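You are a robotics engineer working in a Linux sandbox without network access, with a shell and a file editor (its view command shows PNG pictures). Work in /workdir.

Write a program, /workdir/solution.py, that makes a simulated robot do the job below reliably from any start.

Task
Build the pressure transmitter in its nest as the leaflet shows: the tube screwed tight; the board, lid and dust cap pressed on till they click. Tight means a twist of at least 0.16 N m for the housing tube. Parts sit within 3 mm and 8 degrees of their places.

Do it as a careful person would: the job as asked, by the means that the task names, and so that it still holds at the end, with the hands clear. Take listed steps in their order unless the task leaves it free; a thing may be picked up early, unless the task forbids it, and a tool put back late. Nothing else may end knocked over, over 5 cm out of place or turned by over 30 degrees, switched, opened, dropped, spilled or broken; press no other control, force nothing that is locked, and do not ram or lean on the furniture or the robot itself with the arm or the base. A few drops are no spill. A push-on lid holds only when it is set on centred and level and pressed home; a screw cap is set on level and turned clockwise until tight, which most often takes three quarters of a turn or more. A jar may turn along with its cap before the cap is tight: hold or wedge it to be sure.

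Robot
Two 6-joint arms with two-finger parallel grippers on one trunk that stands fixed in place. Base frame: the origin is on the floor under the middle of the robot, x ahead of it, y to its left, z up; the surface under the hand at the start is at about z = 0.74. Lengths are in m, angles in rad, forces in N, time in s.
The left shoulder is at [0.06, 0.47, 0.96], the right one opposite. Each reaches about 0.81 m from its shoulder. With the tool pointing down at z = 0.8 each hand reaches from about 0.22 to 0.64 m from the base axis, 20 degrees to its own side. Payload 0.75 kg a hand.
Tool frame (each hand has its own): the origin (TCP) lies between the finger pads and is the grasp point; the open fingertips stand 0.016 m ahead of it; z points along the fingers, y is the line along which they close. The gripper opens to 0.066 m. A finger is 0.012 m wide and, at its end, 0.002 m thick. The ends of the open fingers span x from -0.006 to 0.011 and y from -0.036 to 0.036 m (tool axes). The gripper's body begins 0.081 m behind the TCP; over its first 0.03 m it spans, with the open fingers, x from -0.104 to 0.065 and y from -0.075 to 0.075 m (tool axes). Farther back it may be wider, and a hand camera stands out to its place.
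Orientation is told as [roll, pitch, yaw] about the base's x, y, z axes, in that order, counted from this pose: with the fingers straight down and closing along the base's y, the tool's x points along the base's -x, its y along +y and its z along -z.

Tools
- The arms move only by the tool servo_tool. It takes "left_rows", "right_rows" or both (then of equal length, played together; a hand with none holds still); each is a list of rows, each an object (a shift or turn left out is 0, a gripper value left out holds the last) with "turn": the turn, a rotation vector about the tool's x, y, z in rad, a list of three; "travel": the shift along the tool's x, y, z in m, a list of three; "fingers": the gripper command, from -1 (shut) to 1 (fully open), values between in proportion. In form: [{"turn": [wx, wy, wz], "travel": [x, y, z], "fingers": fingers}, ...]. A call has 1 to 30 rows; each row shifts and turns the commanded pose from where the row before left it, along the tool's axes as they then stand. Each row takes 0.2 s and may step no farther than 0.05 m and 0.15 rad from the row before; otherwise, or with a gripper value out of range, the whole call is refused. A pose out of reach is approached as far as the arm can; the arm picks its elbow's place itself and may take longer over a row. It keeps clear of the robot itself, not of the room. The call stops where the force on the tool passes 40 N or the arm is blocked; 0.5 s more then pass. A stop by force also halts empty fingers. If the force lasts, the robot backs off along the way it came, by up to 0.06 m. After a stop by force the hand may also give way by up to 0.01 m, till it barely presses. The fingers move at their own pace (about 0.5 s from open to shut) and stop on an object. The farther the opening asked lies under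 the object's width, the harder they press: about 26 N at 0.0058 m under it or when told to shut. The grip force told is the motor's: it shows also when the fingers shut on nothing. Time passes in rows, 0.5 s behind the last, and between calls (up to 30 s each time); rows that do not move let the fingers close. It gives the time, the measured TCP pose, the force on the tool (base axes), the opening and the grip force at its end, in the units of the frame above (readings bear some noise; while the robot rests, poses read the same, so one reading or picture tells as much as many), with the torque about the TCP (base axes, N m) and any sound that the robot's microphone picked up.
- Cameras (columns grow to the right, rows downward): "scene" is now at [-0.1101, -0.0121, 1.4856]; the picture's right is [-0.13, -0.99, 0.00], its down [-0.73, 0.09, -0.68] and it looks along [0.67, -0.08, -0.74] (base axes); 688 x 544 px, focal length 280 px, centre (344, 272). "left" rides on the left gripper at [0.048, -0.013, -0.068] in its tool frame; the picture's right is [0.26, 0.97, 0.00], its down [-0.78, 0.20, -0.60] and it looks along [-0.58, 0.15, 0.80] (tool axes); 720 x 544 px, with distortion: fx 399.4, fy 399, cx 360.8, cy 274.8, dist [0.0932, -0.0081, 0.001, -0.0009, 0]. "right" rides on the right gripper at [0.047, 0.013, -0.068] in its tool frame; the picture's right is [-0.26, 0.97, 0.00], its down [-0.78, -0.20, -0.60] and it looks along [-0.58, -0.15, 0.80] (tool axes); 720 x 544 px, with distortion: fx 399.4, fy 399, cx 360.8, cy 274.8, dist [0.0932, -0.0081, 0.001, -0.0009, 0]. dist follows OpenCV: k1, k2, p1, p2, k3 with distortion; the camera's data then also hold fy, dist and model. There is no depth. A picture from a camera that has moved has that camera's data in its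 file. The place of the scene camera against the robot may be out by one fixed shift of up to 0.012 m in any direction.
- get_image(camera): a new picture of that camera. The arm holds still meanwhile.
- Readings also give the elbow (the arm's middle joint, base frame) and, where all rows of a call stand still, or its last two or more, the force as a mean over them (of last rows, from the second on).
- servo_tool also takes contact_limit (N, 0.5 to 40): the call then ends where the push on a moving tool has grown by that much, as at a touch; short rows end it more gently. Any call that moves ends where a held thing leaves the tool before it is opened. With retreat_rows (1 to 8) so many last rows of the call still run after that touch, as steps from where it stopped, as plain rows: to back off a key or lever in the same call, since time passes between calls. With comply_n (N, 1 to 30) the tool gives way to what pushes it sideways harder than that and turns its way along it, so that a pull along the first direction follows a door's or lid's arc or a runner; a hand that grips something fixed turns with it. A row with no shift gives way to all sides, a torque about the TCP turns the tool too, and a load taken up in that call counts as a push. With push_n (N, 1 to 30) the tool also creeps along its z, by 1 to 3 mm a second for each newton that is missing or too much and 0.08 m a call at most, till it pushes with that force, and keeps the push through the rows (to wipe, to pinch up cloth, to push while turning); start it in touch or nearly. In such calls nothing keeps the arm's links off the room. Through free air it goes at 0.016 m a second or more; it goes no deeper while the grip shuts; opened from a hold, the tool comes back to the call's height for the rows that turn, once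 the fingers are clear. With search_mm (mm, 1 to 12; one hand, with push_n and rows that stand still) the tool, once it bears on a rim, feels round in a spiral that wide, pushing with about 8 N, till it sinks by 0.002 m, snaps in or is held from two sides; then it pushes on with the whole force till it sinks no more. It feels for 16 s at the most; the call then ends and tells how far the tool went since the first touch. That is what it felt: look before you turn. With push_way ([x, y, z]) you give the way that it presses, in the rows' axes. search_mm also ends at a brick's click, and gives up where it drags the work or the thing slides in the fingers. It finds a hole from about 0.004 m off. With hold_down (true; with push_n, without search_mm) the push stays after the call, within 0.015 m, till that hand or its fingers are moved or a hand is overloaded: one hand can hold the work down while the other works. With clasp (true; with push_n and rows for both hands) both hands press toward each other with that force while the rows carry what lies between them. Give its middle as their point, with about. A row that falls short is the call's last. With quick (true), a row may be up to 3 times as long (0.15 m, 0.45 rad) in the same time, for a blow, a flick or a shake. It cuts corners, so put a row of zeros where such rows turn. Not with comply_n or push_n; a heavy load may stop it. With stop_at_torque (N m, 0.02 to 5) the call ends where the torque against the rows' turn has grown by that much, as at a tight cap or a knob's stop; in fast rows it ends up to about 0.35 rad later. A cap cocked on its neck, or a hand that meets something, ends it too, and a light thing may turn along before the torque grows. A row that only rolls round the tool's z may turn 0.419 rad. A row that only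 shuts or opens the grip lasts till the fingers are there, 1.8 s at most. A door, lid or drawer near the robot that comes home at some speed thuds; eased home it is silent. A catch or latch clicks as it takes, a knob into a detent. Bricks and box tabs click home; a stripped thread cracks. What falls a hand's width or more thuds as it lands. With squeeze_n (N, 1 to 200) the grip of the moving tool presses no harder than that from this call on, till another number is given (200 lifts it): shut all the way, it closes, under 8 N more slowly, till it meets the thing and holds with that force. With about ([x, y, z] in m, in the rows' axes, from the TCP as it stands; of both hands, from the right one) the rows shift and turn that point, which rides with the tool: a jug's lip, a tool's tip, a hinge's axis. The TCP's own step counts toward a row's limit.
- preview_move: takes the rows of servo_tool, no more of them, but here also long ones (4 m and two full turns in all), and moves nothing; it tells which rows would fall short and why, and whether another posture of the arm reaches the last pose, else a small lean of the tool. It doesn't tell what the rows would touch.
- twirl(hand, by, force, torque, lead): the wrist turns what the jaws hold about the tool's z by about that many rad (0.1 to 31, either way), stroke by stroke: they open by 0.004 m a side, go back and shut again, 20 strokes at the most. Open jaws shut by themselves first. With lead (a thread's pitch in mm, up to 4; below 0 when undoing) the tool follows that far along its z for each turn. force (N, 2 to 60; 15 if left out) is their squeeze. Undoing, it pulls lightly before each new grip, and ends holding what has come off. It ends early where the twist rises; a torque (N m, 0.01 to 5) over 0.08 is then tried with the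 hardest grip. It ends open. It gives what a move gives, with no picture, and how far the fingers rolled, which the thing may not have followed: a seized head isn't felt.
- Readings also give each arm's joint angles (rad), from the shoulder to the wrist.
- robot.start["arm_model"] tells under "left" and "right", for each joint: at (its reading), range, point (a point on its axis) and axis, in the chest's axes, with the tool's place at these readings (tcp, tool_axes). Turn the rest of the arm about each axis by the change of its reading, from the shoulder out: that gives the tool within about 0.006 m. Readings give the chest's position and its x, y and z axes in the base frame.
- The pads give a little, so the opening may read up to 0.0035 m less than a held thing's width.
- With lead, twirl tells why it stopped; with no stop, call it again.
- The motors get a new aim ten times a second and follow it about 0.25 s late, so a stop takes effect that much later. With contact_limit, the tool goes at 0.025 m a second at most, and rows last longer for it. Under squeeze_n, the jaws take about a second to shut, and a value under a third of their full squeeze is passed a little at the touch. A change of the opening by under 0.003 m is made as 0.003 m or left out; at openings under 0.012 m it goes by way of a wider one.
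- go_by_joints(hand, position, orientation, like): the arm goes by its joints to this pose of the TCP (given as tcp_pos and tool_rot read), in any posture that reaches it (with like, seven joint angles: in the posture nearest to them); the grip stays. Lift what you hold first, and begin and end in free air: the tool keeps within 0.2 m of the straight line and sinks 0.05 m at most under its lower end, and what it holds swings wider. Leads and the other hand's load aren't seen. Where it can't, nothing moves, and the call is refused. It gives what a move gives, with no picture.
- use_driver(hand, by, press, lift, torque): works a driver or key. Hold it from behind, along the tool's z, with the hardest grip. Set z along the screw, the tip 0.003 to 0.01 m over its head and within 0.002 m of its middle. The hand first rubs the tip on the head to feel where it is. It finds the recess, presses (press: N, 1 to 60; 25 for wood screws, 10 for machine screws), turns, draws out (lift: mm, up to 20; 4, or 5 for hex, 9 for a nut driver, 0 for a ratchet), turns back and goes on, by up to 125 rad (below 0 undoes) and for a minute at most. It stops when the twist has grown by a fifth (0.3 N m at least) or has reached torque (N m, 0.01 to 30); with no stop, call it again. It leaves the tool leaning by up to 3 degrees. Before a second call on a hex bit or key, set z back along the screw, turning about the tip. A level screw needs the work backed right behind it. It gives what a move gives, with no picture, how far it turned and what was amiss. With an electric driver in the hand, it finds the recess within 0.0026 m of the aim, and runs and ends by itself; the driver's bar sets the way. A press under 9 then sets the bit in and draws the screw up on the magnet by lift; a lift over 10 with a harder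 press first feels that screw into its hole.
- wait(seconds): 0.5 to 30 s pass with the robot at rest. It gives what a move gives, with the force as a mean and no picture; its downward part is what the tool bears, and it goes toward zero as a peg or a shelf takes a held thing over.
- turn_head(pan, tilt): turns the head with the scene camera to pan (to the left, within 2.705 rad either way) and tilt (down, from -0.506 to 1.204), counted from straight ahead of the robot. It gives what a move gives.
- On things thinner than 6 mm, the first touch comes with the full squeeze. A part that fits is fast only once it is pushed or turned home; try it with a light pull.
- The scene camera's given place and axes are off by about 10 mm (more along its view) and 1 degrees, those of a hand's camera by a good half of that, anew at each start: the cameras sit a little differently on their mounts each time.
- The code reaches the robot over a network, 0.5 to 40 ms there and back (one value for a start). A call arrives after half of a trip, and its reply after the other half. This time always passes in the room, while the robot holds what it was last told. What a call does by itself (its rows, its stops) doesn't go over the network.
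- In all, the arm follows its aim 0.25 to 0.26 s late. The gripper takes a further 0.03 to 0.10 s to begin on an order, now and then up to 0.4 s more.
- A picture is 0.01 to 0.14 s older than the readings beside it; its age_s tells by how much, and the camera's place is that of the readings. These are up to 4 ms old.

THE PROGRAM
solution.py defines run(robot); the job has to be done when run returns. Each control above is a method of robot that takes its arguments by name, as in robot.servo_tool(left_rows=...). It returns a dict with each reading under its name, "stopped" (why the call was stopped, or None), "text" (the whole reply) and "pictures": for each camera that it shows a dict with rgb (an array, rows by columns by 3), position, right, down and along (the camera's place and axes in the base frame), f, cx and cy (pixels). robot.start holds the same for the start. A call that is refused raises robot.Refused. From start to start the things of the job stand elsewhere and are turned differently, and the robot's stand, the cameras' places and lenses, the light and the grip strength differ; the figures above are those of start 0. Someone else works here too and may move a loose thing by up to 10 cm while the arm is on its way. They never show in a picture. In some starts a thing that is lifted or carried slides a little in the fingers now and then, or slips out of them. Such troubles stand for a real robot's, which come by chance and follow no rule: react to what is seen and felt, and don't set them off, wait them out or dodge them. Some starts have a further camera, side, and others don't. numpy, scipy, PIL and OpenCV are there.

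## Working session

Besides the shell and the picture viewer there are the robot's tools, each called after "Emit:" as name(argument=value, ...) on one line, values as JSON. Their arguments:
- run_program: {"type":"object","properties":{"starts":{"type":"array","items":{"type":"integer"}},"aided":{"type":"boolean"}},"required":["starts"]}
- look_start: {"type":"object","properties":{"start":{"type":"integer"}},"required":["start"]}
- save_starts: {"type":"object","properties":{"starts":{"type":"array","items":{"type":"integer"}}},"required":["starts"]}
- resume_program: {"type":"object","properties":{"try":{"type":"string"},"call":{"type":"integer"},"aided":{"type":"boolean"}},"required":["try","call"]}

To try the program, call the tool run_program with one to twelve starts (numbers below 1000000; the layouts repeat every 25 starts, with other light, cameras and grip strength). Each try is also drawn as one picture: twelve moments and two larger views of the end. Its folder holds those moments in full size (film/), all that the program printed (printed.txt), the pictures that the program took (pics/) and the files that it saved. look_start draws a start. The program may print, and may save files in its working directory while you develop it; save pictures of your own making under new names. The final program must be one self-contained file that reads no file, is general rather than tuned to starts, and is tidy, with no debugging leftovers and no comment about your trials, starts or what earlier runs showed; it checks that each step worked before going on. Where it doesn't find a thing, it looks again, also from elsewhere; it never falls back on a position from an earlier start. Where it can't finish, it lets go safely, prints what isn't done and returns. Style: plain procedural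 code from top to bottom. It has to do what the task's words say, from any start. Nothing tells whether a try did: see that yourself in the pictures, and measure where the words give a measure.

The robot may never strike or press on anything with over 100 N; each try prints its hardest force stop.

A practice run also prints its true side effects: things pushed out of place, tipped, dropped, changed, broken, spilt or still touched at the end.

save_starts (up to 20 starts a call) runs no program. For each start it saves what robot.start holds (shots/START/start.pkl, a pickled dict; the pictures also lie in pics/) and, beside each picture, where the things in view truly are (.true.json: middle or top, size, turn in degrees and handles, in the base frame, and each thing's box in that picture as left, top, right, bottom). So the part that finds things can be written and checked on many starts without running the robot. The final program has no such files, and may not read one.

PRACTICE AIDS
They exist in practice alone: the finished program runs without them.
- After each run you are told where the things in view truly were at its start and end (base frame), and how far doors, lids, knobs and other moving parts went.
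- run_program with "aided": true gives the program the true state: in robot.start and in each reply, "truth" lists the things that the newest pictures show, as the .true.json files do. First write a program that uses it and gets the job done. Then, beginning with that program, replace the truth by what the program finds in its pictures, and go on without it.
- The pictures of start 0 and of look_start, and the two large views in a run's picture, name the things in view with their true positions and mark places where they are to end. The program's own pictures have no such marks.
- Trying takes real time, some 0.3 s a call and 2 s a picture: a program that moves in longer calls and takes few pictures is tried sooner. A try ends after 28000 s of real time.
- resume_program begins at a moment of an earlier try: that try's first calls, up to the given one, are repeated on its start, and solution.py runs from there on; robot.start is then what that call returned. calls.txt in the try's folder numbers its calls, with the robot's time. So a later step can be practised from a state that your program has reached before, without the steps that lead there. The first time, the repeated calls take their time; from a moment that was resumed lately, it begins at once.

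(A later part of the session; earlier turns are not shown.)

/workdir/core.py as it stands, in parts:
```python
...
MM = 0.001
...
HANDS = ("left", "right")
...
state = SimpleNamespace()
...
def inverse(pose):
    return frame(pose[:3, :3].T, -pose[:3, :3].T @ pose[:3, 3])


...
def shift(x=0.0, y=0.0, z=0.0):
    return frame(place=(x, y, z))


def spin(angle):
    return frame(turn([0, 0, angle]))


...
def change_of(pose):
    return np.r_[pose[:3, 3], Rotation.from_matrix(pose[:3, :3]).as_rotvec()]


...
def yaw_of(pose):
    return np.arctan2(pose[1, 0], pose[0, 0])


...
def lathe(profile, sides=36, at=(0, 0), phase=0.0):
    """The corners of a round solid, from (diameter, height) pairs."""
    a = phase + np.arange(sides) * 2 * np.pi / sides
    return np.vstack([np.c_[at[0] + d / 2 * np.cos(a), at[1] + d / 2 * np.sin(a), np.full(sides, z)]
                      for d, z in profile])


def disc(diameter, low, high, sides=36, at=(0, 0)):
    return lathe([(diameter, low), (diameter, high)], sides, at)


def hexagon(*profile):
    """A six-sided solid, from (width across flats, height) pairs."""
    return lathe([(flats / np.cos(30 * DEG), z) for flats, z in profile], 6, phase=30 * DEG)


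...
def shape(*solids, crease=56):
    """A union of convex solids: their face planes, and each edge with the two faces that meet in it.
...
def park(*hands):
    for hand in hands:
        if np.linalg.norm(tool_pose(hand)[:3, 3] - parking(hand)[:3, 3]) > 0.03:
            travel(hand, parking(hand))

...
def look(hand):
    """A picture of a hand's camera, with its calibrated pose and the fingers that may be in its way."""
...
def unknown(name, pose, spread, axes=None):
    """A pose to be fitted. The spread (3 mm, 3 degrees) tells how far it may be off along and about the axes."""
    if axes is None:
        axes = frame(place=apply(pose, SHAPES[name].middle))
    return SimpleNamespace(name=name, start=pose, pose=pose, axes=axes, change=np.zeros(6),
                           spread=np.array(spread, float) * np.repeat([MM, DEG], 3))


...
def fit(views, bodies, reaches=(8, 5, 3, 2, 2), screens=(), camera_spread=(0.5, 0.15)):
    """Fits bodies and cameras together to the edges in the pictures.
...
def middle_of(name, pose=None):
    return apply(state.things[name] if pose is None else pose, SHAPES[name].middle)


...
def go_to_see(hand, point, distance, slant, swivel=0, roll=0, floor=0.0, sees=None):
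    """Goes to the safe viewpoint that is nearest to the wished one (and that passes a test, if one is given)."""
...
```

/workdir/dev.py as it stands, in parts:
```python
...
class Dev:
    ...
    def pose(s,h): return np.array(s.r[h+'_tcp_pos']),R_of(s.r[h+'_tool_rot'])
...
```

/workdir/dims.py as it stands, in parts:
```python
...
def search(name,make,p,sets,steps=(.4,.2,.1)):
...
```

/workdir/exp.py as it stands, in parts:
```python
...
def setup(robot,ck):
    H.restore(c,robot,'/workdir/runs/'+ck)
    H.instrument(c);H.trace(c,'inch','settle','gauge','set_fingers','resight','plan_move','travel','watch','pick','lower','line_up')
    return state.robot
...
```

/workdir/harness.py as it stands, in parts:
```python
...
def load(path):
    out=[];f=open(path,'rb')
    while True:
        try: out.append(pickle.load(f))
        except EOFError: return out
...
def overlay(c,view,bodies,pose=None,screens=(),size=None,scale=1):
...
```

```bash
cd /workdir; cat runs/029_start1/log.txt | grep -v 'travel\|settle' | cut -c1-130; ls runs/029_start1/fits
```

```text
596 set_fingers left True 0.0520 -> 0.0521 0.1N
598 set_fingers right True 0.0660 -> 0.0657 0.2N
599 watch left True 
rel to base [  0.8   -0.03  34.54   6.62 -19.77  -0.04] 0.7817638266068759
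603 plan_move   lid 0.56 right q [ 0.66  0.67  1.61  0.05  0.67 -0.16] [ 0.88  0.92  0.7  -0.02  1.32  0.09]
604 set_fingers right True 0.0660 -> 0.0657 0.0N
606 resight  True lid [ 451.4  -158.99  751.55]
607 set_fingers right True 0.0657 -> 0.0657 0.0N
609 resight  True lid [ 451.47 -158.56  751.77]
610 set_fingers right True 0.0510 -> 0.0507 0.0N
611 inch right True [-0.3  0.2  0.1 -4.6 -1.3  3.9] z778.0 push 0 F[-0.3, 0.5, -6.3] w50.7 clicks 0
613 inch right True [ -1.2  -0.3  -0.1 -10.3  10.1   5.8] z750.1 push 0 F[9.3, 6.0, -5.1] w50.7 clicks 0
614 inch right True [-0.5  1.6  0.5  2.   4.7 -0.8] z749.5 push 0 F[-7.9, -6.9, 1.9] w50.7 clicks 0
615 inch right True [-0.4  1.4  0.5  0.8  3.9  0.6] z749.5 push 0 F[1.6, 0.4, -1.4] w50.7 clicks 0
616 inch right True [-0.4  1.4  0.5  0.8  3.9  0.6] z749.5 push 0 F[0.8, -0.1, -1.1] w50.7 clicks 0
617 inch right True [-1.1 -1.1  0.2 -9.6  8.2  1.1] z749.8 push 0 F[2.6, 2.1, 0.2] w50.7 clicks 0
618 inch right True [-1.  -0.8  0.3 -6.8  8.4 -5. ] z749.7 push 0 F[2.9, 1.3, -1.1] w50.7 clicks 0
619 inch right True [-0.9 -0.7  0.3 -6.6  8.1 -5. ] z749.7 push 0 F[2.2, 1.1, -0.6] w50.7 clicks 0
620 inch right True [ 0.5  0.7  0.5 -1.4  1.6 -6.9] z749.5 push 0 F[-0.8, -0.1, -1.3] w50.7 clicks 0
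621 inch right True [-0.4 -0.3  0.4 -5.6  5.1 -5.4] z749.7 push 0 F[1.0, -0.2, 0.4] w50.7 clicks 0
622 set_fingers right True 0.0000 -> 0.0384 33.5N
623 pick right True 
625 set_fingers left True 0.0660 -> 0.0659 0.1N
626 watch right True 
627 inch right True [ 1.2  2.1  3.2  7.9 -7.   1.3] z864.1 push 0 F[15.8, 18.5, 0.7] w38.4 clicks 0
628 inch right True [ 1.5  0.1  0.8 -3.6 -4.4  1.1] z866.5 push 0 F[-1.3, -1.3, -5.4] w38.4 clicks 0
629 inch right True [ 0.8  1.3  2.   3.9 -2.7  0.8] z865.2 push 0 F[-10.3, -12.4, -1.0] w38.4 clicks 0
630 inch right True [ 0.4  0.8  2.4  3.1 -2.4  1.3] z864.8 push 0 F[-13.1, -16.0, -2.1] w38.4 clicks 0
631 inch right True [-0.1 -0.5  0.3 -3.6  2.6  1.4] z866.9 push 0 F[9.9, 12.7, -2.1] w38.4 clicks 0
633 gauge right True rel [ -0.25   0.66  10.35  26.82 -28.51   0.22] intool [ 4.35  0.53 15.05] axis [-182.22    6.4  -983.24]
634 inch right True [ 1.4  2.1  1.3  0.5 -3.6  1.8] z865.9 push 0 F[-4.5, -5.7, 0.7] w38.4 clicks 0
635 inch right True [ 1.1  1.2  2.2  8.  -2.6 -2.3] z864.9 push 0 F[-12.8, -15.9, -2.2] w38.4 clicks 0
636 inch right True [-0.5 -0.1 -2.1  0.7  3.4 -1.6] z869.3 push 0 F[-1.9, -2.7, -4.7] w38.4 clicks 0
637 inch right True [ 1.3  1.1  4.2  6.3 -3.9 -2.2] z862.9 push 0 F[1.0, 0.2, -1.2] w38.4 clicks 0
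638 inch right True [ 0.5  0.9  1.   5.4 -0.5 -2.1] z866.1 push 0 F[-1.4, -1.5, -2.3] w38.4 clicks 0
639 inch right True [-0.3  1.   8.   3.8  2.  -1.7] z859.1 push 0 F[15.1, 15.8, 0.4] w38.4 clicks 0
640 inch right True [ 0.4  0.8  3.8  0.2 -5.7  0.5] z863.3 push 0 F[-12.1, -14.2, -2.7] w38.4 clicks 0
641 inch right True [ 0.3 -0.6 -1.3  1.4  3.  -5.1] z868.5 push 0 F[0.9, -0.2, -1.6] w38.4 clicks 0
642 inch right True [ 0.8  0.6  2.   3.3 -4.6 -5.4] z865.1 push 0 F[1.2, 2.5, 2.9] w38.4 clicks 0
643 inch right True [-1.5  1.2 -1.3 -4.3  5.6 -8. ] z868.5 push 0 F[15.6, 17.3, -0.3] w38.4 clicks 0
644 inch right True [-0.4  1.6  3.   3.  -3.4  3.1] z864.1 push 0 F[-13.7, -15.2, -1.2] w38.4 clicks 0
645 inch right True [-0.8  0.6  0.4 -0.2 -2.3 -1.5] z866.7 push 0 F[0.4, 0.7, -1.6] w38.4 clicks 0
647 gauge right True rel [ 0.72 -0.88  9.61  2.9   4.28  0.  ] intool [ 4.48  0.54 15.07] axis [-181.72    3.16 -983.35]
648 inch right True [ 0.8 -1.   0.1 -1.3  1.2 -5.8] z867.0 push 0 F[8.0, 9.8, 3.3] w38.4 clicks 0
649 inch right True [ 0.1  0.9  2.4  2.2 -0.7 -8.6] z864.7 push 0 F[10.4, 12.1, 1.2] w38.4 clicks 0
650 inch right True [ 0.1  0.6  1.9  1.7 -5.6  1. ] z865.2 push 0 F[-12.9, -15.5, -2.7] w38.4 clicks 0
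651 inch right True [ 1.2  0.4  1.9  4.5 -6.1 -2.8] z865.2 push 0 F[5.8, 5.3, -4.3] w38.4 clicks 0
652 inch right True [ 1.   1.   1.1  5.9 -6.3 -5.3] z866.0 push 0 F[1.0, 1.6, -5.2] w38.4 clicks 0
653 inch right True [ 0.3 -0.  -2.1  0.9 -2.  -5.6] z869.2 push 0 F[9.5, 12.0, -1.1] w38.4 clicks 0
654 inch right True [ 1.3  1.5 -2.4  3.8 -3.  -5.6] z869.5 push 0 F[-1.3, -2.1, -4.3] w38.4 clicks 0
655 inch right True [-0.2 -0.5  1.5 -2.1  2.4 -6.1] z865.6 push 0 F[2.2, 2.6, 2.9] w38.4 clicks 0
657 gauge right True rel [ 0.36  0.11  8.35  0.38 -0.86  0.  ] intool [ 4.55  0.36 15.25] axis [-184.01    3.21 -982.92]
657 line_up right True 
658 inch right True [ 0.   1.8  2.2  2.7 -1.6  1.2] z861.4 push 0 F[16.6, 19.3, 1.0] w38.4 clicks 0
659 inch right True [-0.6  0.2  0.5 -3.2  4.4 -3.6] z859.1 push 0 F[1.7, 1.8, 3.8] w38.4 clicks 0
660 inch right True [-0.8  0.4 -0.9 -1.7  3.8 -4.1] z858.2 push 0 F[-9.5, -12.8, 0.8] w38.4 clicks 0
661 inch right True [-1.1  0.5 -1.7 -0.8  5.5 -4.7] z858.1 push 0 F[-5.1, -6.1, 4.8] w38.4 clicks 0
662 inch right True [-1.4  0.7 -1.6 -2.6  4.2 -3.6] z857.9 push 2 F[5.6, 6.0, 10.8] w38.4 clicks 0
663 inch right True [-1.5  0.7 -1.7 -3.6  5.7 -5.8] z857.9 push 3 F[8.0, 7.6, 15.3] w38.4 clicks 0
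664 inch right True [-1.3  0.9 -1.8 -0.1  4.3  3.7] z857.8 push 5 F[8.0, 8.4, 14.6] w38.4 clicks 0
665 inch right True [-0.7  1.6 -1.7  2.9  1.9  2.5] z857.7 push 8 F[6.8, 7.4, 17.9] w38.4 clicks 0
666 inch right True [-0.6  1.6 -1.8 -2.3 -0.4  4. ] z857.7 push 11 F[-8.1, -10.8, 15.0] w38.4 clicks 0
667 inch right True [-0.5  1.8 -1.8  1.4 -0.3  1.7] z857.7 push 15 F[-1.3, -2.6, 18.6] w38.4 clicks 0
668 HEARD  snap
668 inch right True [-0.5  2.3 -0.6 -0.1  4.  -0.8] z856.5 push 19 F[-7.7, -10.3, 19.7] w38.4 clicks 1
668 lower right 0.0034495568806073296 
670 gauge right True rel [ 0.18 -2.2  -0.29 -7.3   8.85  0.02] intool [ 4.41  0.53 14.9 ] axis [-198.03   -0.69 -980.2 ]
rel to base [ 0.16 -2.14 72.67  8.37 13.63  0.04]
TRUTH housing tube [0.45, 0.0, 0.825] -76.0 0 [0.785, 0.865]
TRUTH connector lid [0.45, 0.0, 0.873] 112.0 0 [0.858, 0.887]
672 set_fingers right True 0.0494 -> 0.0494 0.1N
rel to base [ 0.2  -1.87 72.77  8.7   7.64  0.02] 0.6963696369636964
TRUTH housing tube [0.45, 0.0, 0.825] -76.0 0 [0.785, 0.865]
TRUTH connector lid [0.45, 0.0, 0.873] 112.0 0 [0.858, 0.887]
678 plan_move   cap 0.72 right q [ 0.65  0.9   1.15  0.03  0.88 -0.14] [ 0.88  0.91  0.67 -0.02  1.36  0.09]
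679 set_fingers right True 0.0535 -> 0.0534 0.1N
681 resight  True cap [ 518.05 -115.43  750.08]
682 set_fingers right True 0.0534 -> 0.0534 0.2N
684 resight  True cap [ 517.08 -116.39  751.2 ]
685 set_fingers right True 0.0285 -> 0.0283 0.0N
686 inch right True [ 0.1  0.1  1.6  1.6 -0.8 -2.3] z769.4 push 0 F[5.8, 4.2, -5.2] w28.3 clicks 1
687 inch right True [ 1.3  0.8  1.4  5.4 -5.8 -1.6] z769.7 push 0 F[3.0, 1.7, -5.0] w28.3 clicks 1
688 inch right True [ 0.6  0.4  0.7  3.5 -3.6 -1.2] z770.3 push 0 F[2.3, 1.9, -4.5] w28.3 clicks 1
689 inch right True [-1.5  0.4  0.2  1.9  5.7  0.8] z770.9 push 0 F[1.2, 0.5, 0.3] w28.3 clicks 1
690 inch right True [-0.5  0.1  0.4  1.6  0.7  2.4] z770.6 push 0 F[-1.4, 0.0, -0.8] w28.3 clicks 1
692 inch right True [-0.7  0.5 -0.3 -2.8  3.2 -1.5] z753.7 push 0 F[5.7, 4.6, -5.2] w28.3 clicks 1
693 inch right True [-0.1  0.4 -0.5 -2.9  0.1 -0.5] z753.9 push 0 F[-2.0, -1.5, -0.2] w28.3 clicks 1
694 set_fingers right True 0.0000 -> 0.0000 23.1N
695 set_fingers right True 0.0285 -> 0.0291 0.1N
696 pick right False 
pick failed
0601_007_tube.jpg
0606_012_lid.jpg
0609_017_lid.jpg
0633_024_lid.jpg
0647_031_lid.jpg
0657_038_lid.jpg
0670_045_lid.jpg
0675_052_lid.jpg
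0681_057_cap.jpg
0684_062_cap.jpg
```

```bash
cd /workdir; python3 - <<'EOF'
import cv2,numpy as np,glob
f=lambda n:cv2.imread(glob.glob(f'runs/029_start1/fits/{n}*')[0])
a=np.hstack([f('0681')[160:480,160:480],f('0684')[160:480,160:480],cv2.resize(f('0609'),(320,320),interpolation=cv2.INTER_AREA)])
b=cv2.resize(f('0675'),(960,480),interpolation=cv2.INTER_AREA)
cv2.imwrite('v/a.png',np.vstack([a,b]))
EOF
```

```text
(no output)
```

View /workdir/v/a.png

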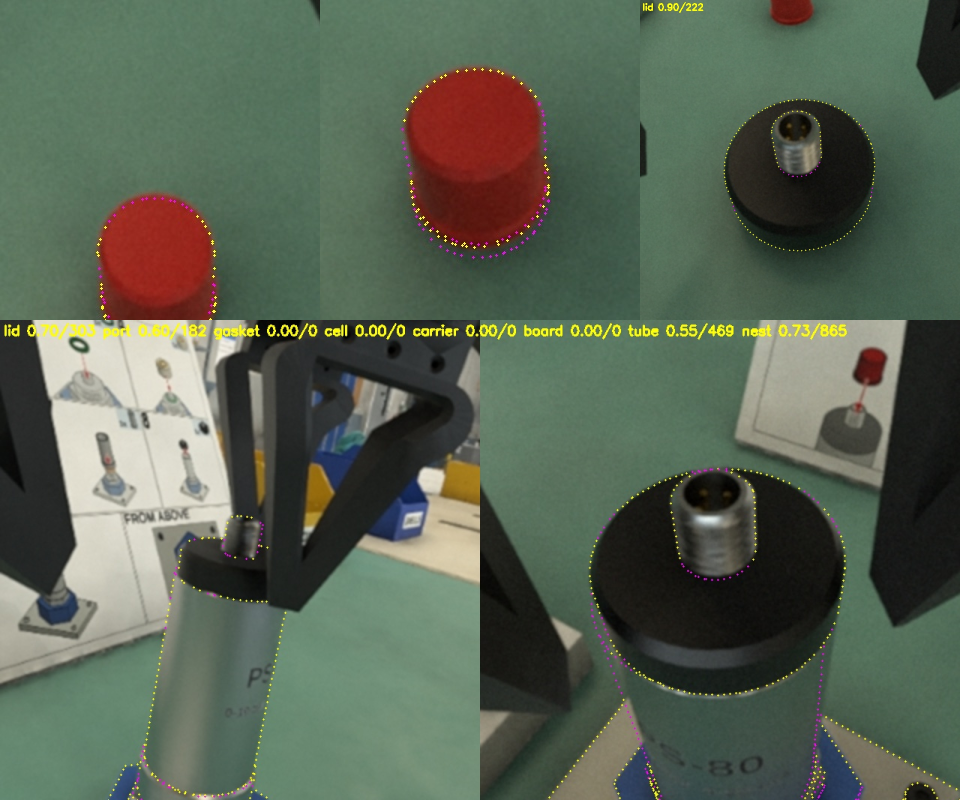

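```bash
cd /workdir; python3 - <<'EOF'
import json,glob
for s in (0,1,7):
  t=json.load(open(glob.glob(f'shots/{s}/pics/*scene*.true.json')[0]))
  for x in (t['things'] if isinstance(t,dict) else t): print(s,x['name'],x.get('size'),x.get('foot_top_z'),end='; ')
  print()
EOF
cat > solution.py <<'EOF'
import sys,pickle; sys.path.insert(0,'/workdir')
from exp import *
def run(robot):
    r=setup(robot,'029_start1/ck_lid.pkl')
    out={'cap':[],'stack':[]}
    for hand in c.HANDS[::-1]:
        for key,p,wishes in (('cap',c.middle_of('cap'),((0.04,0,0),(0.04,25,30),(0.04,25,-30),(0.05,35,0),(0.04,-15,0))),('stack',c.middle_of('lid'),((0.04,30,0),(0.05,40,25),(0.05,0,0))),('stack',c.middle_of('tube'),((0.1,40,0),(0.1,30,30),(0.1,30,-30)))):
            if key=='cap' and hand=='left': continue
            for w in wishes:
                if c.go_to_see(hand,p,*w,floor=0.0):
                    out[key].append(c.look(hand))
        c.park(hand)
    pickle.dump(out,open('views.pkl','wb'))
EOF
```

```text
0 pressure port [0.041, 0.047, 0.052] [0.74, 0.792]; 0 sealing gasket [0.022, 0.022, 0.005] [0.77, 0.775]; 0 measuring cell [0.026, 0.026, 0.014] [0.74, 0.754]; 0 board carrier [0.033, 0.033, 0.025] [0.74, 0.765]; 0 circuit board [0.024, 0.002, 0.038] [0.762, 0.8]; 0 housing tube [0.042, 0.042, 0.08] [0.739, 0.782]; 0 connector lid [0.04, 0.04, 0.029] [0.74, 0.769]; 0 dust cap [0.018, 0.018, 0.016] [0.74, 0.756]; 0 parts holder [0.13, 0.06, 0.035] [0.74, 0.775]; 
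1 pressure port [0.041, 0.047, 0.052] [0.74, 0.792]; 1 sealing gasket [0.022, 0.022, 0.005] [0.77, 0.775]; 1 measuring cell [0.026, 0.026, 0.014] [0.74, 0.754]; 1 board carrier [0.033, 0.033, 0.025] [0.74, 0.765]; 1 circuit board [0.024, 0.002, 0.038] [0.762, 0.8]; 1 housing tube [0.042, 0.042, 0.08] [0.739, 0.782]; 1 connector lid [0.04, 0.04, 0.029] [0.74, 0.769]; 1 dust cap [0.018, 0.018, 0.016] [0.74, 0.756]; 1 parts holder [0.13, 0.06, 0.035] [0.74, 0.775]; 
7 pressure port [0.041, 0.047, 0.052] [0.74, 0.792]; 7 sealing gasket [0.022, 0.022, 0.005] [0.77, 0.775]; 7 measuring cell [0.026, 0.026, 0.014] [0.74, 0.754]; 7 board carrier [0.033, 0.033, 0.025] [0.74, 0.765]; 7 circuit board [0.024, 0.002, 0.038] [0.762, 0.8]; 7 housing tube [0.042, 0.042, 0.08] [0.739, 0.782]; 7 connector lid [0.04, 0.04, 0.029] [0.74, 0.769]; 7 dust cap [0.018, 0.018, 0.016] [0.74, 0.756]; 7 parts holder [0.13, 0.06, 0.035] [0.74, 0.775]; 
```

Emit:
resume_program(try="029_start1", call=678, aided=true)

```text
start 1: the program ran to its end; ended at 907 s after 36 calls; force stops 0; side effects: none; picture: runs/030_start1/film.png
truly, at the start (base frame, m): pressure port middle [0.543, 0.083, 0.766], turned -62.0 degrees; sealing gasket middle [0.438, 0.134, 0.772], turned -91.0 degrees; measuring cell middle [0.451, 0.256, 0.747], turned -76.0 degrees; board carrier middle [0.513, -0.044, 0.752], turned 55.0 degrees; circuit board middle [0.438, 0.099, 0.781], turned -91.0 degrees; housing tube middle [0.414, -0.259, 0.761], turned -66.0 degrees; connector lid middle [0.445, -0.16, 0.754], turned 113.0 degrees; dust cap middle [0.515, -0.115, 0.748], turned 138.0 degrees; parts holder middle [0.438, 0.144, 0.757], turned -91.0 degrees
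truly, at the end (base frame, m): pressure port middle [0.45, 0.0, 0.777], turned -92.0 degrees; housing tube middle [0.45, 0.0, 0.825], turned -76.0 degrees; connector lid middle [0.45, 0.0, 0.873], turned 111.0 degrees; dust cap middle [0.515, -0.115, 0.748], turned 138.0 degrees; parts holder middle [0.439, 0.143, 0.757], turned -90.0 degrees
```

```bash
cd /workdir; cat > t8.py <<'EOF'
import core as c, harness as H, numpy as np, pickle, cv2, dims
from core import state,MM,inverse,shift,shape,disc,lathe,block,hexagon
from types import SimpleNamespace as NS
n,d=pickle.load(open('runs/029_start1/ck_lid.pkl','rb'));vars(state).update(d)
V=pickle.load(open('runs/030_start1/views.pkl','rb'))
print({k:len(v) for k,v in V.items()})
P=shift(0.5195,-0.1135,0.739)
b=c.unknown('cap',P,(3,3,2,.01,.01,.01));cams=c.fit(V['cap'],[b],(12,10,8,6,4,3,2,2));print(b.pose[:3,3],b.support,[k.change*1000 for k in cams])
ims=[H.overlay(c,v,[('cap',b.pose)],k.pose,(),120,3) for v,k in zip(V['cap'],cams)]
ims+=[ims[0]*0]*(6-len(ims))
cv2.imwrite('v/a.png',np.vstack([np.hstack(ims[:3]),np.hstack(ims[3:6])]))
EOF
python3 t8.py
```

```text
{'cap': 5, 'stack': 12}
[ 0.52 -0.11  0.74] 0.5775127768313458 [array([ 0.1 , -0.2 ,  0.31,  0.56,  0.26, -0.04]), array([ 0.59,  0.21,  0.08, -0.85,  2.34,  0.04]), array([-0.51,  0.45,  0.14, -1.71, -2.05,  0.04]), array([ 0.11,  0.33, -0.02, -1.23,  0.44,  0.09]), array([-0.1 , -0.27,  0.39,  0.73, -0.39, -0.04])]
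```

View /workdir/v/a.png

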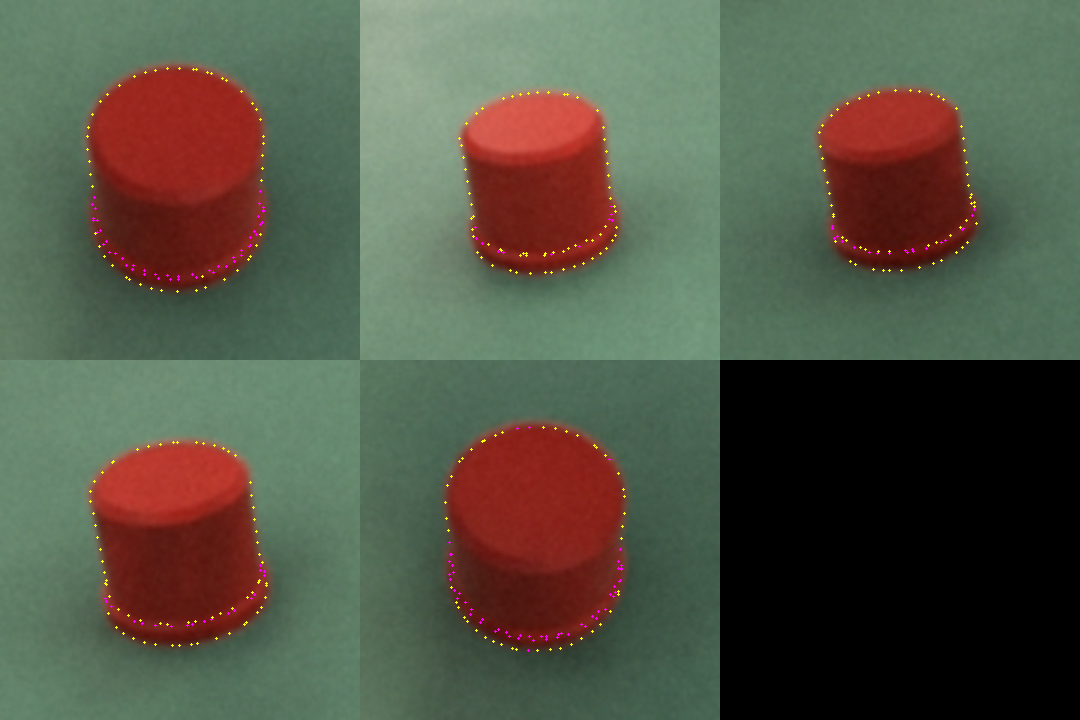

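```bash
cd /workdir; cat > t8.py <<'EOF'
import core as c, harness as H, numpy as np, pickle, cv2, dims
from core import state,MM,inverse,shift,shape,disc,lathe,block,hexagon
from types import SimpleNamespace as NS
n,d=pickle.load(open('runs/029_start1/ck_lid.pkl','rb'));vars(state).update(d)
V=pickle.load(open('runs/030_start1/views.pkl','rb'))
P=shift(0.5195,-0.1135,0.739)
b=c.unknown('cap',P,(3,3,2,.01,.01,.01));cams=c.fit(V['cap'],[b],(12,10,8,6,4,3,2,2));print(b.pose[:3,3]*1000)
mk=lambda d0,h0,d1,h1,d2,h2:shape(lathe([(d0,0),(d0,h0),(d1,h1),(d2,h2)]))
p,poses=dims.search('cap',mk,dict(d0=18.2,h0=1.5,d1=17.2,h1=14.7,d2=15.2,h2=15.7),[(V['cap'],b.pose,(1,1,1,.01,.01,.01),[])]);print(poses[0][:3,3]*1000)
port=state.things['port'];port=shift(*port[:3,3])@c.spin(c.yaw_of(port)-2*c.DEG)
B=[c.unknown('lid',port@shift(z=107.3*MM),(1,1,1,.5,.5,.01)),c.unknown('tube',port@shift(z=34.2*MM),(1,1,1,.5,.5,.01)),c.unknown('port',port,(.3,.3,.3,.3,.3,1)),c.unknown('nest',state.things['nest'],c.FIXED)]
cams=c.fit(V['stack'],B,(8,6,5,4,3,2,2,2),(),(0.8,0.25))
for b in B: print(b.name,c.change_of(inverse(port)@b.pose)*1000,b.support)
for k,v in zip(cams,V['stack']): print(v.hand,k.change*1000)
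W=[NS(**{**vars(v),'pose':k.pose}) for v,k in zip(V['stack'],cams)]
pickle.dump((W,[(b.name,b.pose) for b in B]),open('v/stack.pkl','wb'))
bodies=[(b.name,b.pose) for b in B]
ims=[H.overlay(c,W[i],bodies[1:]+bodies[:1],None,(),260,2) for i in (3,10)]+[H.overlay(c,W[i],bodies,None,(),173,3)[:519] for i in (0,7)]
ims=[cv2.resize(i,(520,520)) for i in ims]
cv2.imwrite('v/a.png',np.vstack([np.hstack(ims[:2]),np.hstack(ims[2:])]))
EOF
python3 t8.py
```

```text
[ 518.37 -114.35  739.96]
start 0.5966097605913399
0.683 {'d0': 18.6, 'h0': 1.1, 'd1': 17.2, 'h1': 14.7, 'd2': 15.2, 'h2': 15.7}
0.743 {'d0': 19.0, 'h0': 1.1, 'd1': 17.2, 'h1': 14.7, 'd2': 15.6, 'h2': 15.7}
0.758 {'d0': 18.9, 'h0': 0.9, 'd1': 17.2, 'h1': 14.7, 'd2': 15.6, 'h2': 15.7}
[ 519.95 -113.53  738.61]
lid [  0.54  -0.34 107.42  10.11  -4.83   0.  ] 0.7691292875989446
tube [ 0.23 -0.5  34.19  0.46  3.2   0.  ] 0.7512554402410445
port [ 0.42 -0.49 -0.05  1.15  0.16 17.47] 0.8660531697341514
nest [    0.41    -0.66   -10.37     0.       0.   -1001.64] 0.715093085106383
right [ 0.47  0.3   0.03  0.43  2.36 -0.25]
right [0.11 0.42 0.41 3.37 2.31 0.83]
right [ 1.16 -0.22 -0.16 -3.41 -0.77 -0.82]
right [ 0.17  0.7   0.11  5.09  1.69 -0.05]
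right [ 0.13  0.81 -0.17  3.76  1.22  1.1 ]
right [-0.11  0.26  0.51  2.41  1.9  -0.96]
left [-0.2  -0.17 -0.02  1.06  0.48  0.49]
left [ 0.25 -0.27  0.33 -0.77  0.21  2.35]
left [-0.09  0.21 -0.38 -0.2   0.11  0.64]
left [-0.29 -0.13  0.14  0.8  -2.99 -1.79]
left [0.1  0.18 0.48 1.75 0.6  0.04]
left [ 0.17  0.04 -0.02  2.82 -2.83 -0.78]
```

View /workdir/v/a.png

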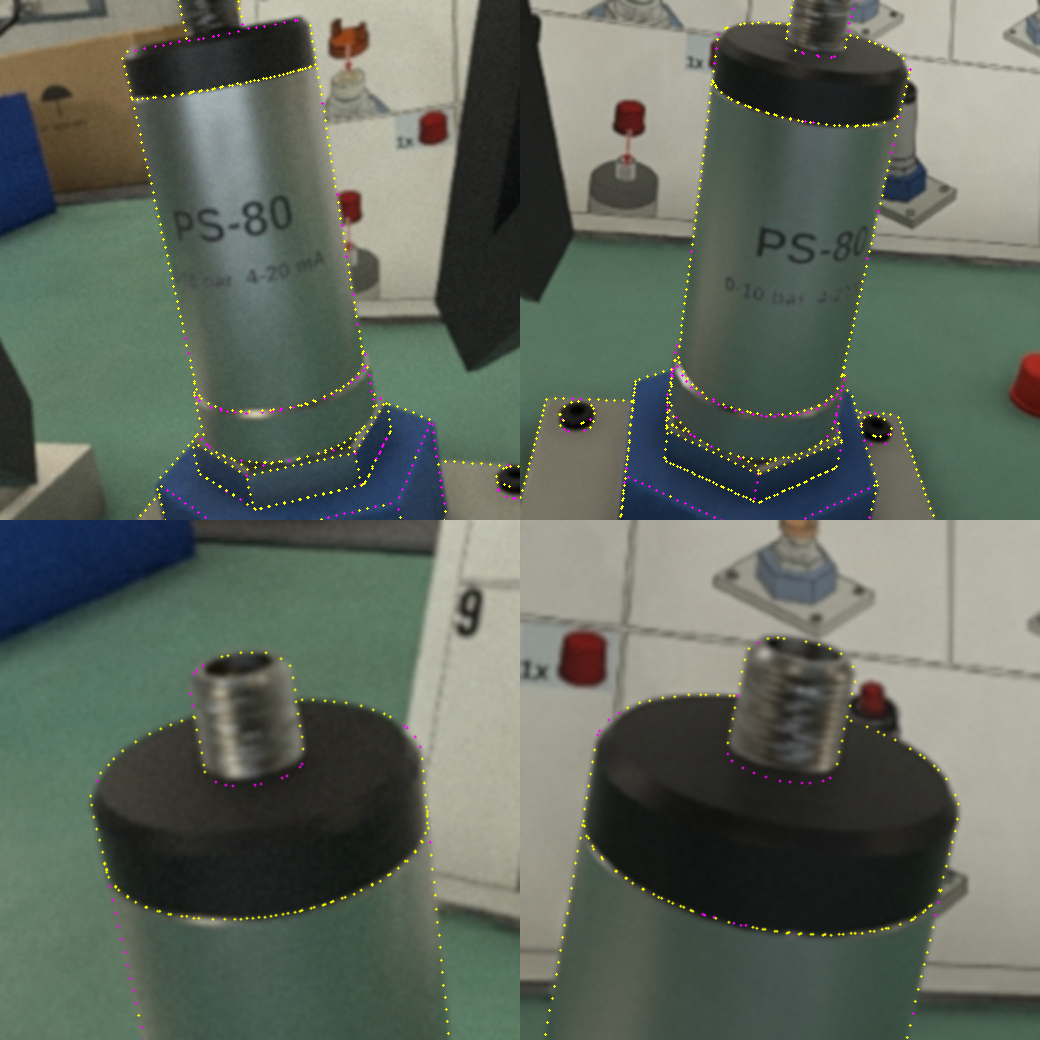

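```bash
cd /workdir; cat > t9.py <<'EOF'
import core as c, harness as H, numpy as np, pickle, cv2, dims, sys
from core import state,MM,inverse,shift,shape,disc,lathe,block,hexagon
from types import SimpleNamespace as NS
n,d=pickle.load(open('runs/029_start1/ck_lid.pkl','rb'));vars(state).update(d)
W,B=pickle.load(open('v/stack.pkl','rb'));B=dict(B)
def views_of(run,off,lo,hi):
    L=H.load(f'runs/{run}/replies.pkl');out=[]
    class R:
        def get_image(s,camera): return s.r
    state.robot=R()
    for i,(nm,kw,r) in enumerate(L):
        if nm=='servo_tool': state.reply=r
        if nm=='get_image' and kw['camera']!='scene' and lo<=i+off<=hi:
            state.robot.r=r;out.append(c.look(kw['camera']))
    return out
oth=lambda n:[(k,p) for k,p in B.items() if k!=n]
if sys.argv[1]=='lid':
    mk=lambda d0,h0,h1,d2,h2,d3,h3,d4,h4:shape(disc(32,0,h0),lathe([(d0,h0),(d0,h1),(d2,h2)]),lathe([(d3,h2),(d3,h3),(d4,h4)],24))
    dims.search('lid',mk,dict(d0=40,h0=7,h1=15.5,d2=37.5,h2=17,d3=12.1,h3=27.8,d4=10.4,h4=28.8),[(W,B['lid'],(.5,.5,.01,.3,.3,.01),oth('lid'))])
    mk=lambda d0,h0,h1,d1:shape(lathe([(d0,0),(d0,h0),(d1,h1)]),disc(d1,h1,80),disc(34,80,80.03),disc(35,-.03,0))
    dims.search('tube',mk,dict(d0=41.4,h0=11.4,h1=12,d1=40),[(W,B['tube'],(.5,.5,.01,.3,.3,.01),oth('tube'))])
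else:
    port=B['port'];sets=[];nest=B['nest']
    for run,off,lo,hi,z in (('019_start1',59,81,82,28),('019_start1',59,91,92,28),('019_start1',59,118,119,0),('020_start1',122,153,154,0)):
        vs=views_of(run,off,lo,hi);P=port@shift(z=z*MM)@c.spin(2*c.DEG)
        sc=[('gasket',port@shift(z=44.1*MM))]*(off>100)
        b=c.unknown('port',P,(1,1,1,1,1,1));cams=c.fit(vs,[b,c.unknown('nest',nest,c.FIXED)],(8,6,4,3,2,2),sc,(.8,.25));print(b.support,c.change_of(inverse(port)@b.pose)*1000)
        sets.append(([NS(**{**vars(v),'pose':k.pose}) for v,k in zip(vs,cams)],b.pose,(1,1,1,.5,.5,1),[('nest',nest)]+sc))
    mk=lambda ds,h0,f0,f,h1,h2,f3,h3,dt,h4,dc,h5,dp,h6,dq,h7:shape(disc(ds,0,h0),hexagon((f0,h0),(f,h1),(f,h2),(f3,h3)),lathe([(dt,h3),(dt,h4),(dc,h5)]),lathe([(dp,h5),(dp,h6),(dq,h7)],24),disc(2.6,h7,h7+.03,12),crease=40)
    dims.search('port',mk,dict(ds=20.8,h0=18,f0=39.4,f=41.4,h1=19,h2=32.9,f3=39.4,h3=33.9,dt=34,h4=42.9,dc=32,h5=43.9,dp=12.2,h6=50.4,dq=9.2,h7=51.9),sets)
EOF
(python3 t9.py lid > v/l.txt 2>&1 &) ; python3 t9.py port; cat v/l.txt
```

```text
0.6036585365853658 [ 0.97 -0.1  28.36 -6.91 -4.46 31.22]
0.6783269961977186 [ 0.05  0.66 27.78 11.69  5.96 30.27]
0.7174139728884255 [ 0.05 -0.31 -0.11 -2.02  2.16 26.19]
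0.7638888888888888 [-0.35 -0.26 -0.22 -0.68  3.69 28.83]
start 0.4721949000064446
0.541 {'ds': 20.8, 'h0': 17.6, 'f0': 39.4, 'f': 41.4, 'h1': 19.4, 'h2': 32.9, 'f3': 39.4, 'h3': 34.3, 'dt': 34.4, 'h4': 42.9, 'dc': 31.6, 'h5': 43.9, 'dp': 12.2, 'h6': 50.8, 'dq': 9.6, 'h7': 52.3}
0.549 {'ds': 20.8, 'h0': 17.8, 'f0': 39.4, 'f': 41.4, 'h1': 19.4, 'h2': 32.9, 'f3': 39.4, 'h3': 34.3, 'dt': 34.2, 'h4': 42.9, 'dc': 31.8, 'h5': 43.9, 'dp': 12.2, 'h6': 50.8, 'dq': 9.6, 'h7': 52.3}
0.541 {'ds': 20.8, 'h0': 17.7, 'f0': 39.6, 'f': 41.4, 'h1': 19.4, 'h2': 32.9, 'f3': 39.4, 'h3': 34.3, 'dt': 34.2, 'h4': 42.9, 'dc': 31.8, 'h5': 43.9, 'dp': 12.2, 'h6': 50.8, 'dq': 9.6, 'h7': 52.3}
start 0.5549869817438805
0.597 {'d0': 39.6, 'h0': 7, 'h1': 15.5, 'd2': 37.1, 'h2': 17, 'd3': 12.1, 'h3': 27.8, 'd4': 10.4, 'h4': 28.8}
0.639 {'d0': 39.6, 'h0': 6.8, 'h1': 15.3, 'd2': 36.7, 'h2': 17, 'd3': 11.9, 'h3': 27.8, 'd4': 10.4, 'h4': 28.8}
0.642 {'d0': 39.6, 'h0': 6.8, 'h1': 15.3, 'd2': 36.7, 'h2': 17, 'd3': 11.8, 'h3': 28.0, 'd4': 10.4, 'h4': 28.8}
start 0.6470877343938376
0.648 {'d0': 41.4, 'h0': 11.4, 'h1': 12, 'd1': 40}
0.649 {'d0': 41.6, 'h0': 11.4, 'h1': 12, 'd1': 40}
```

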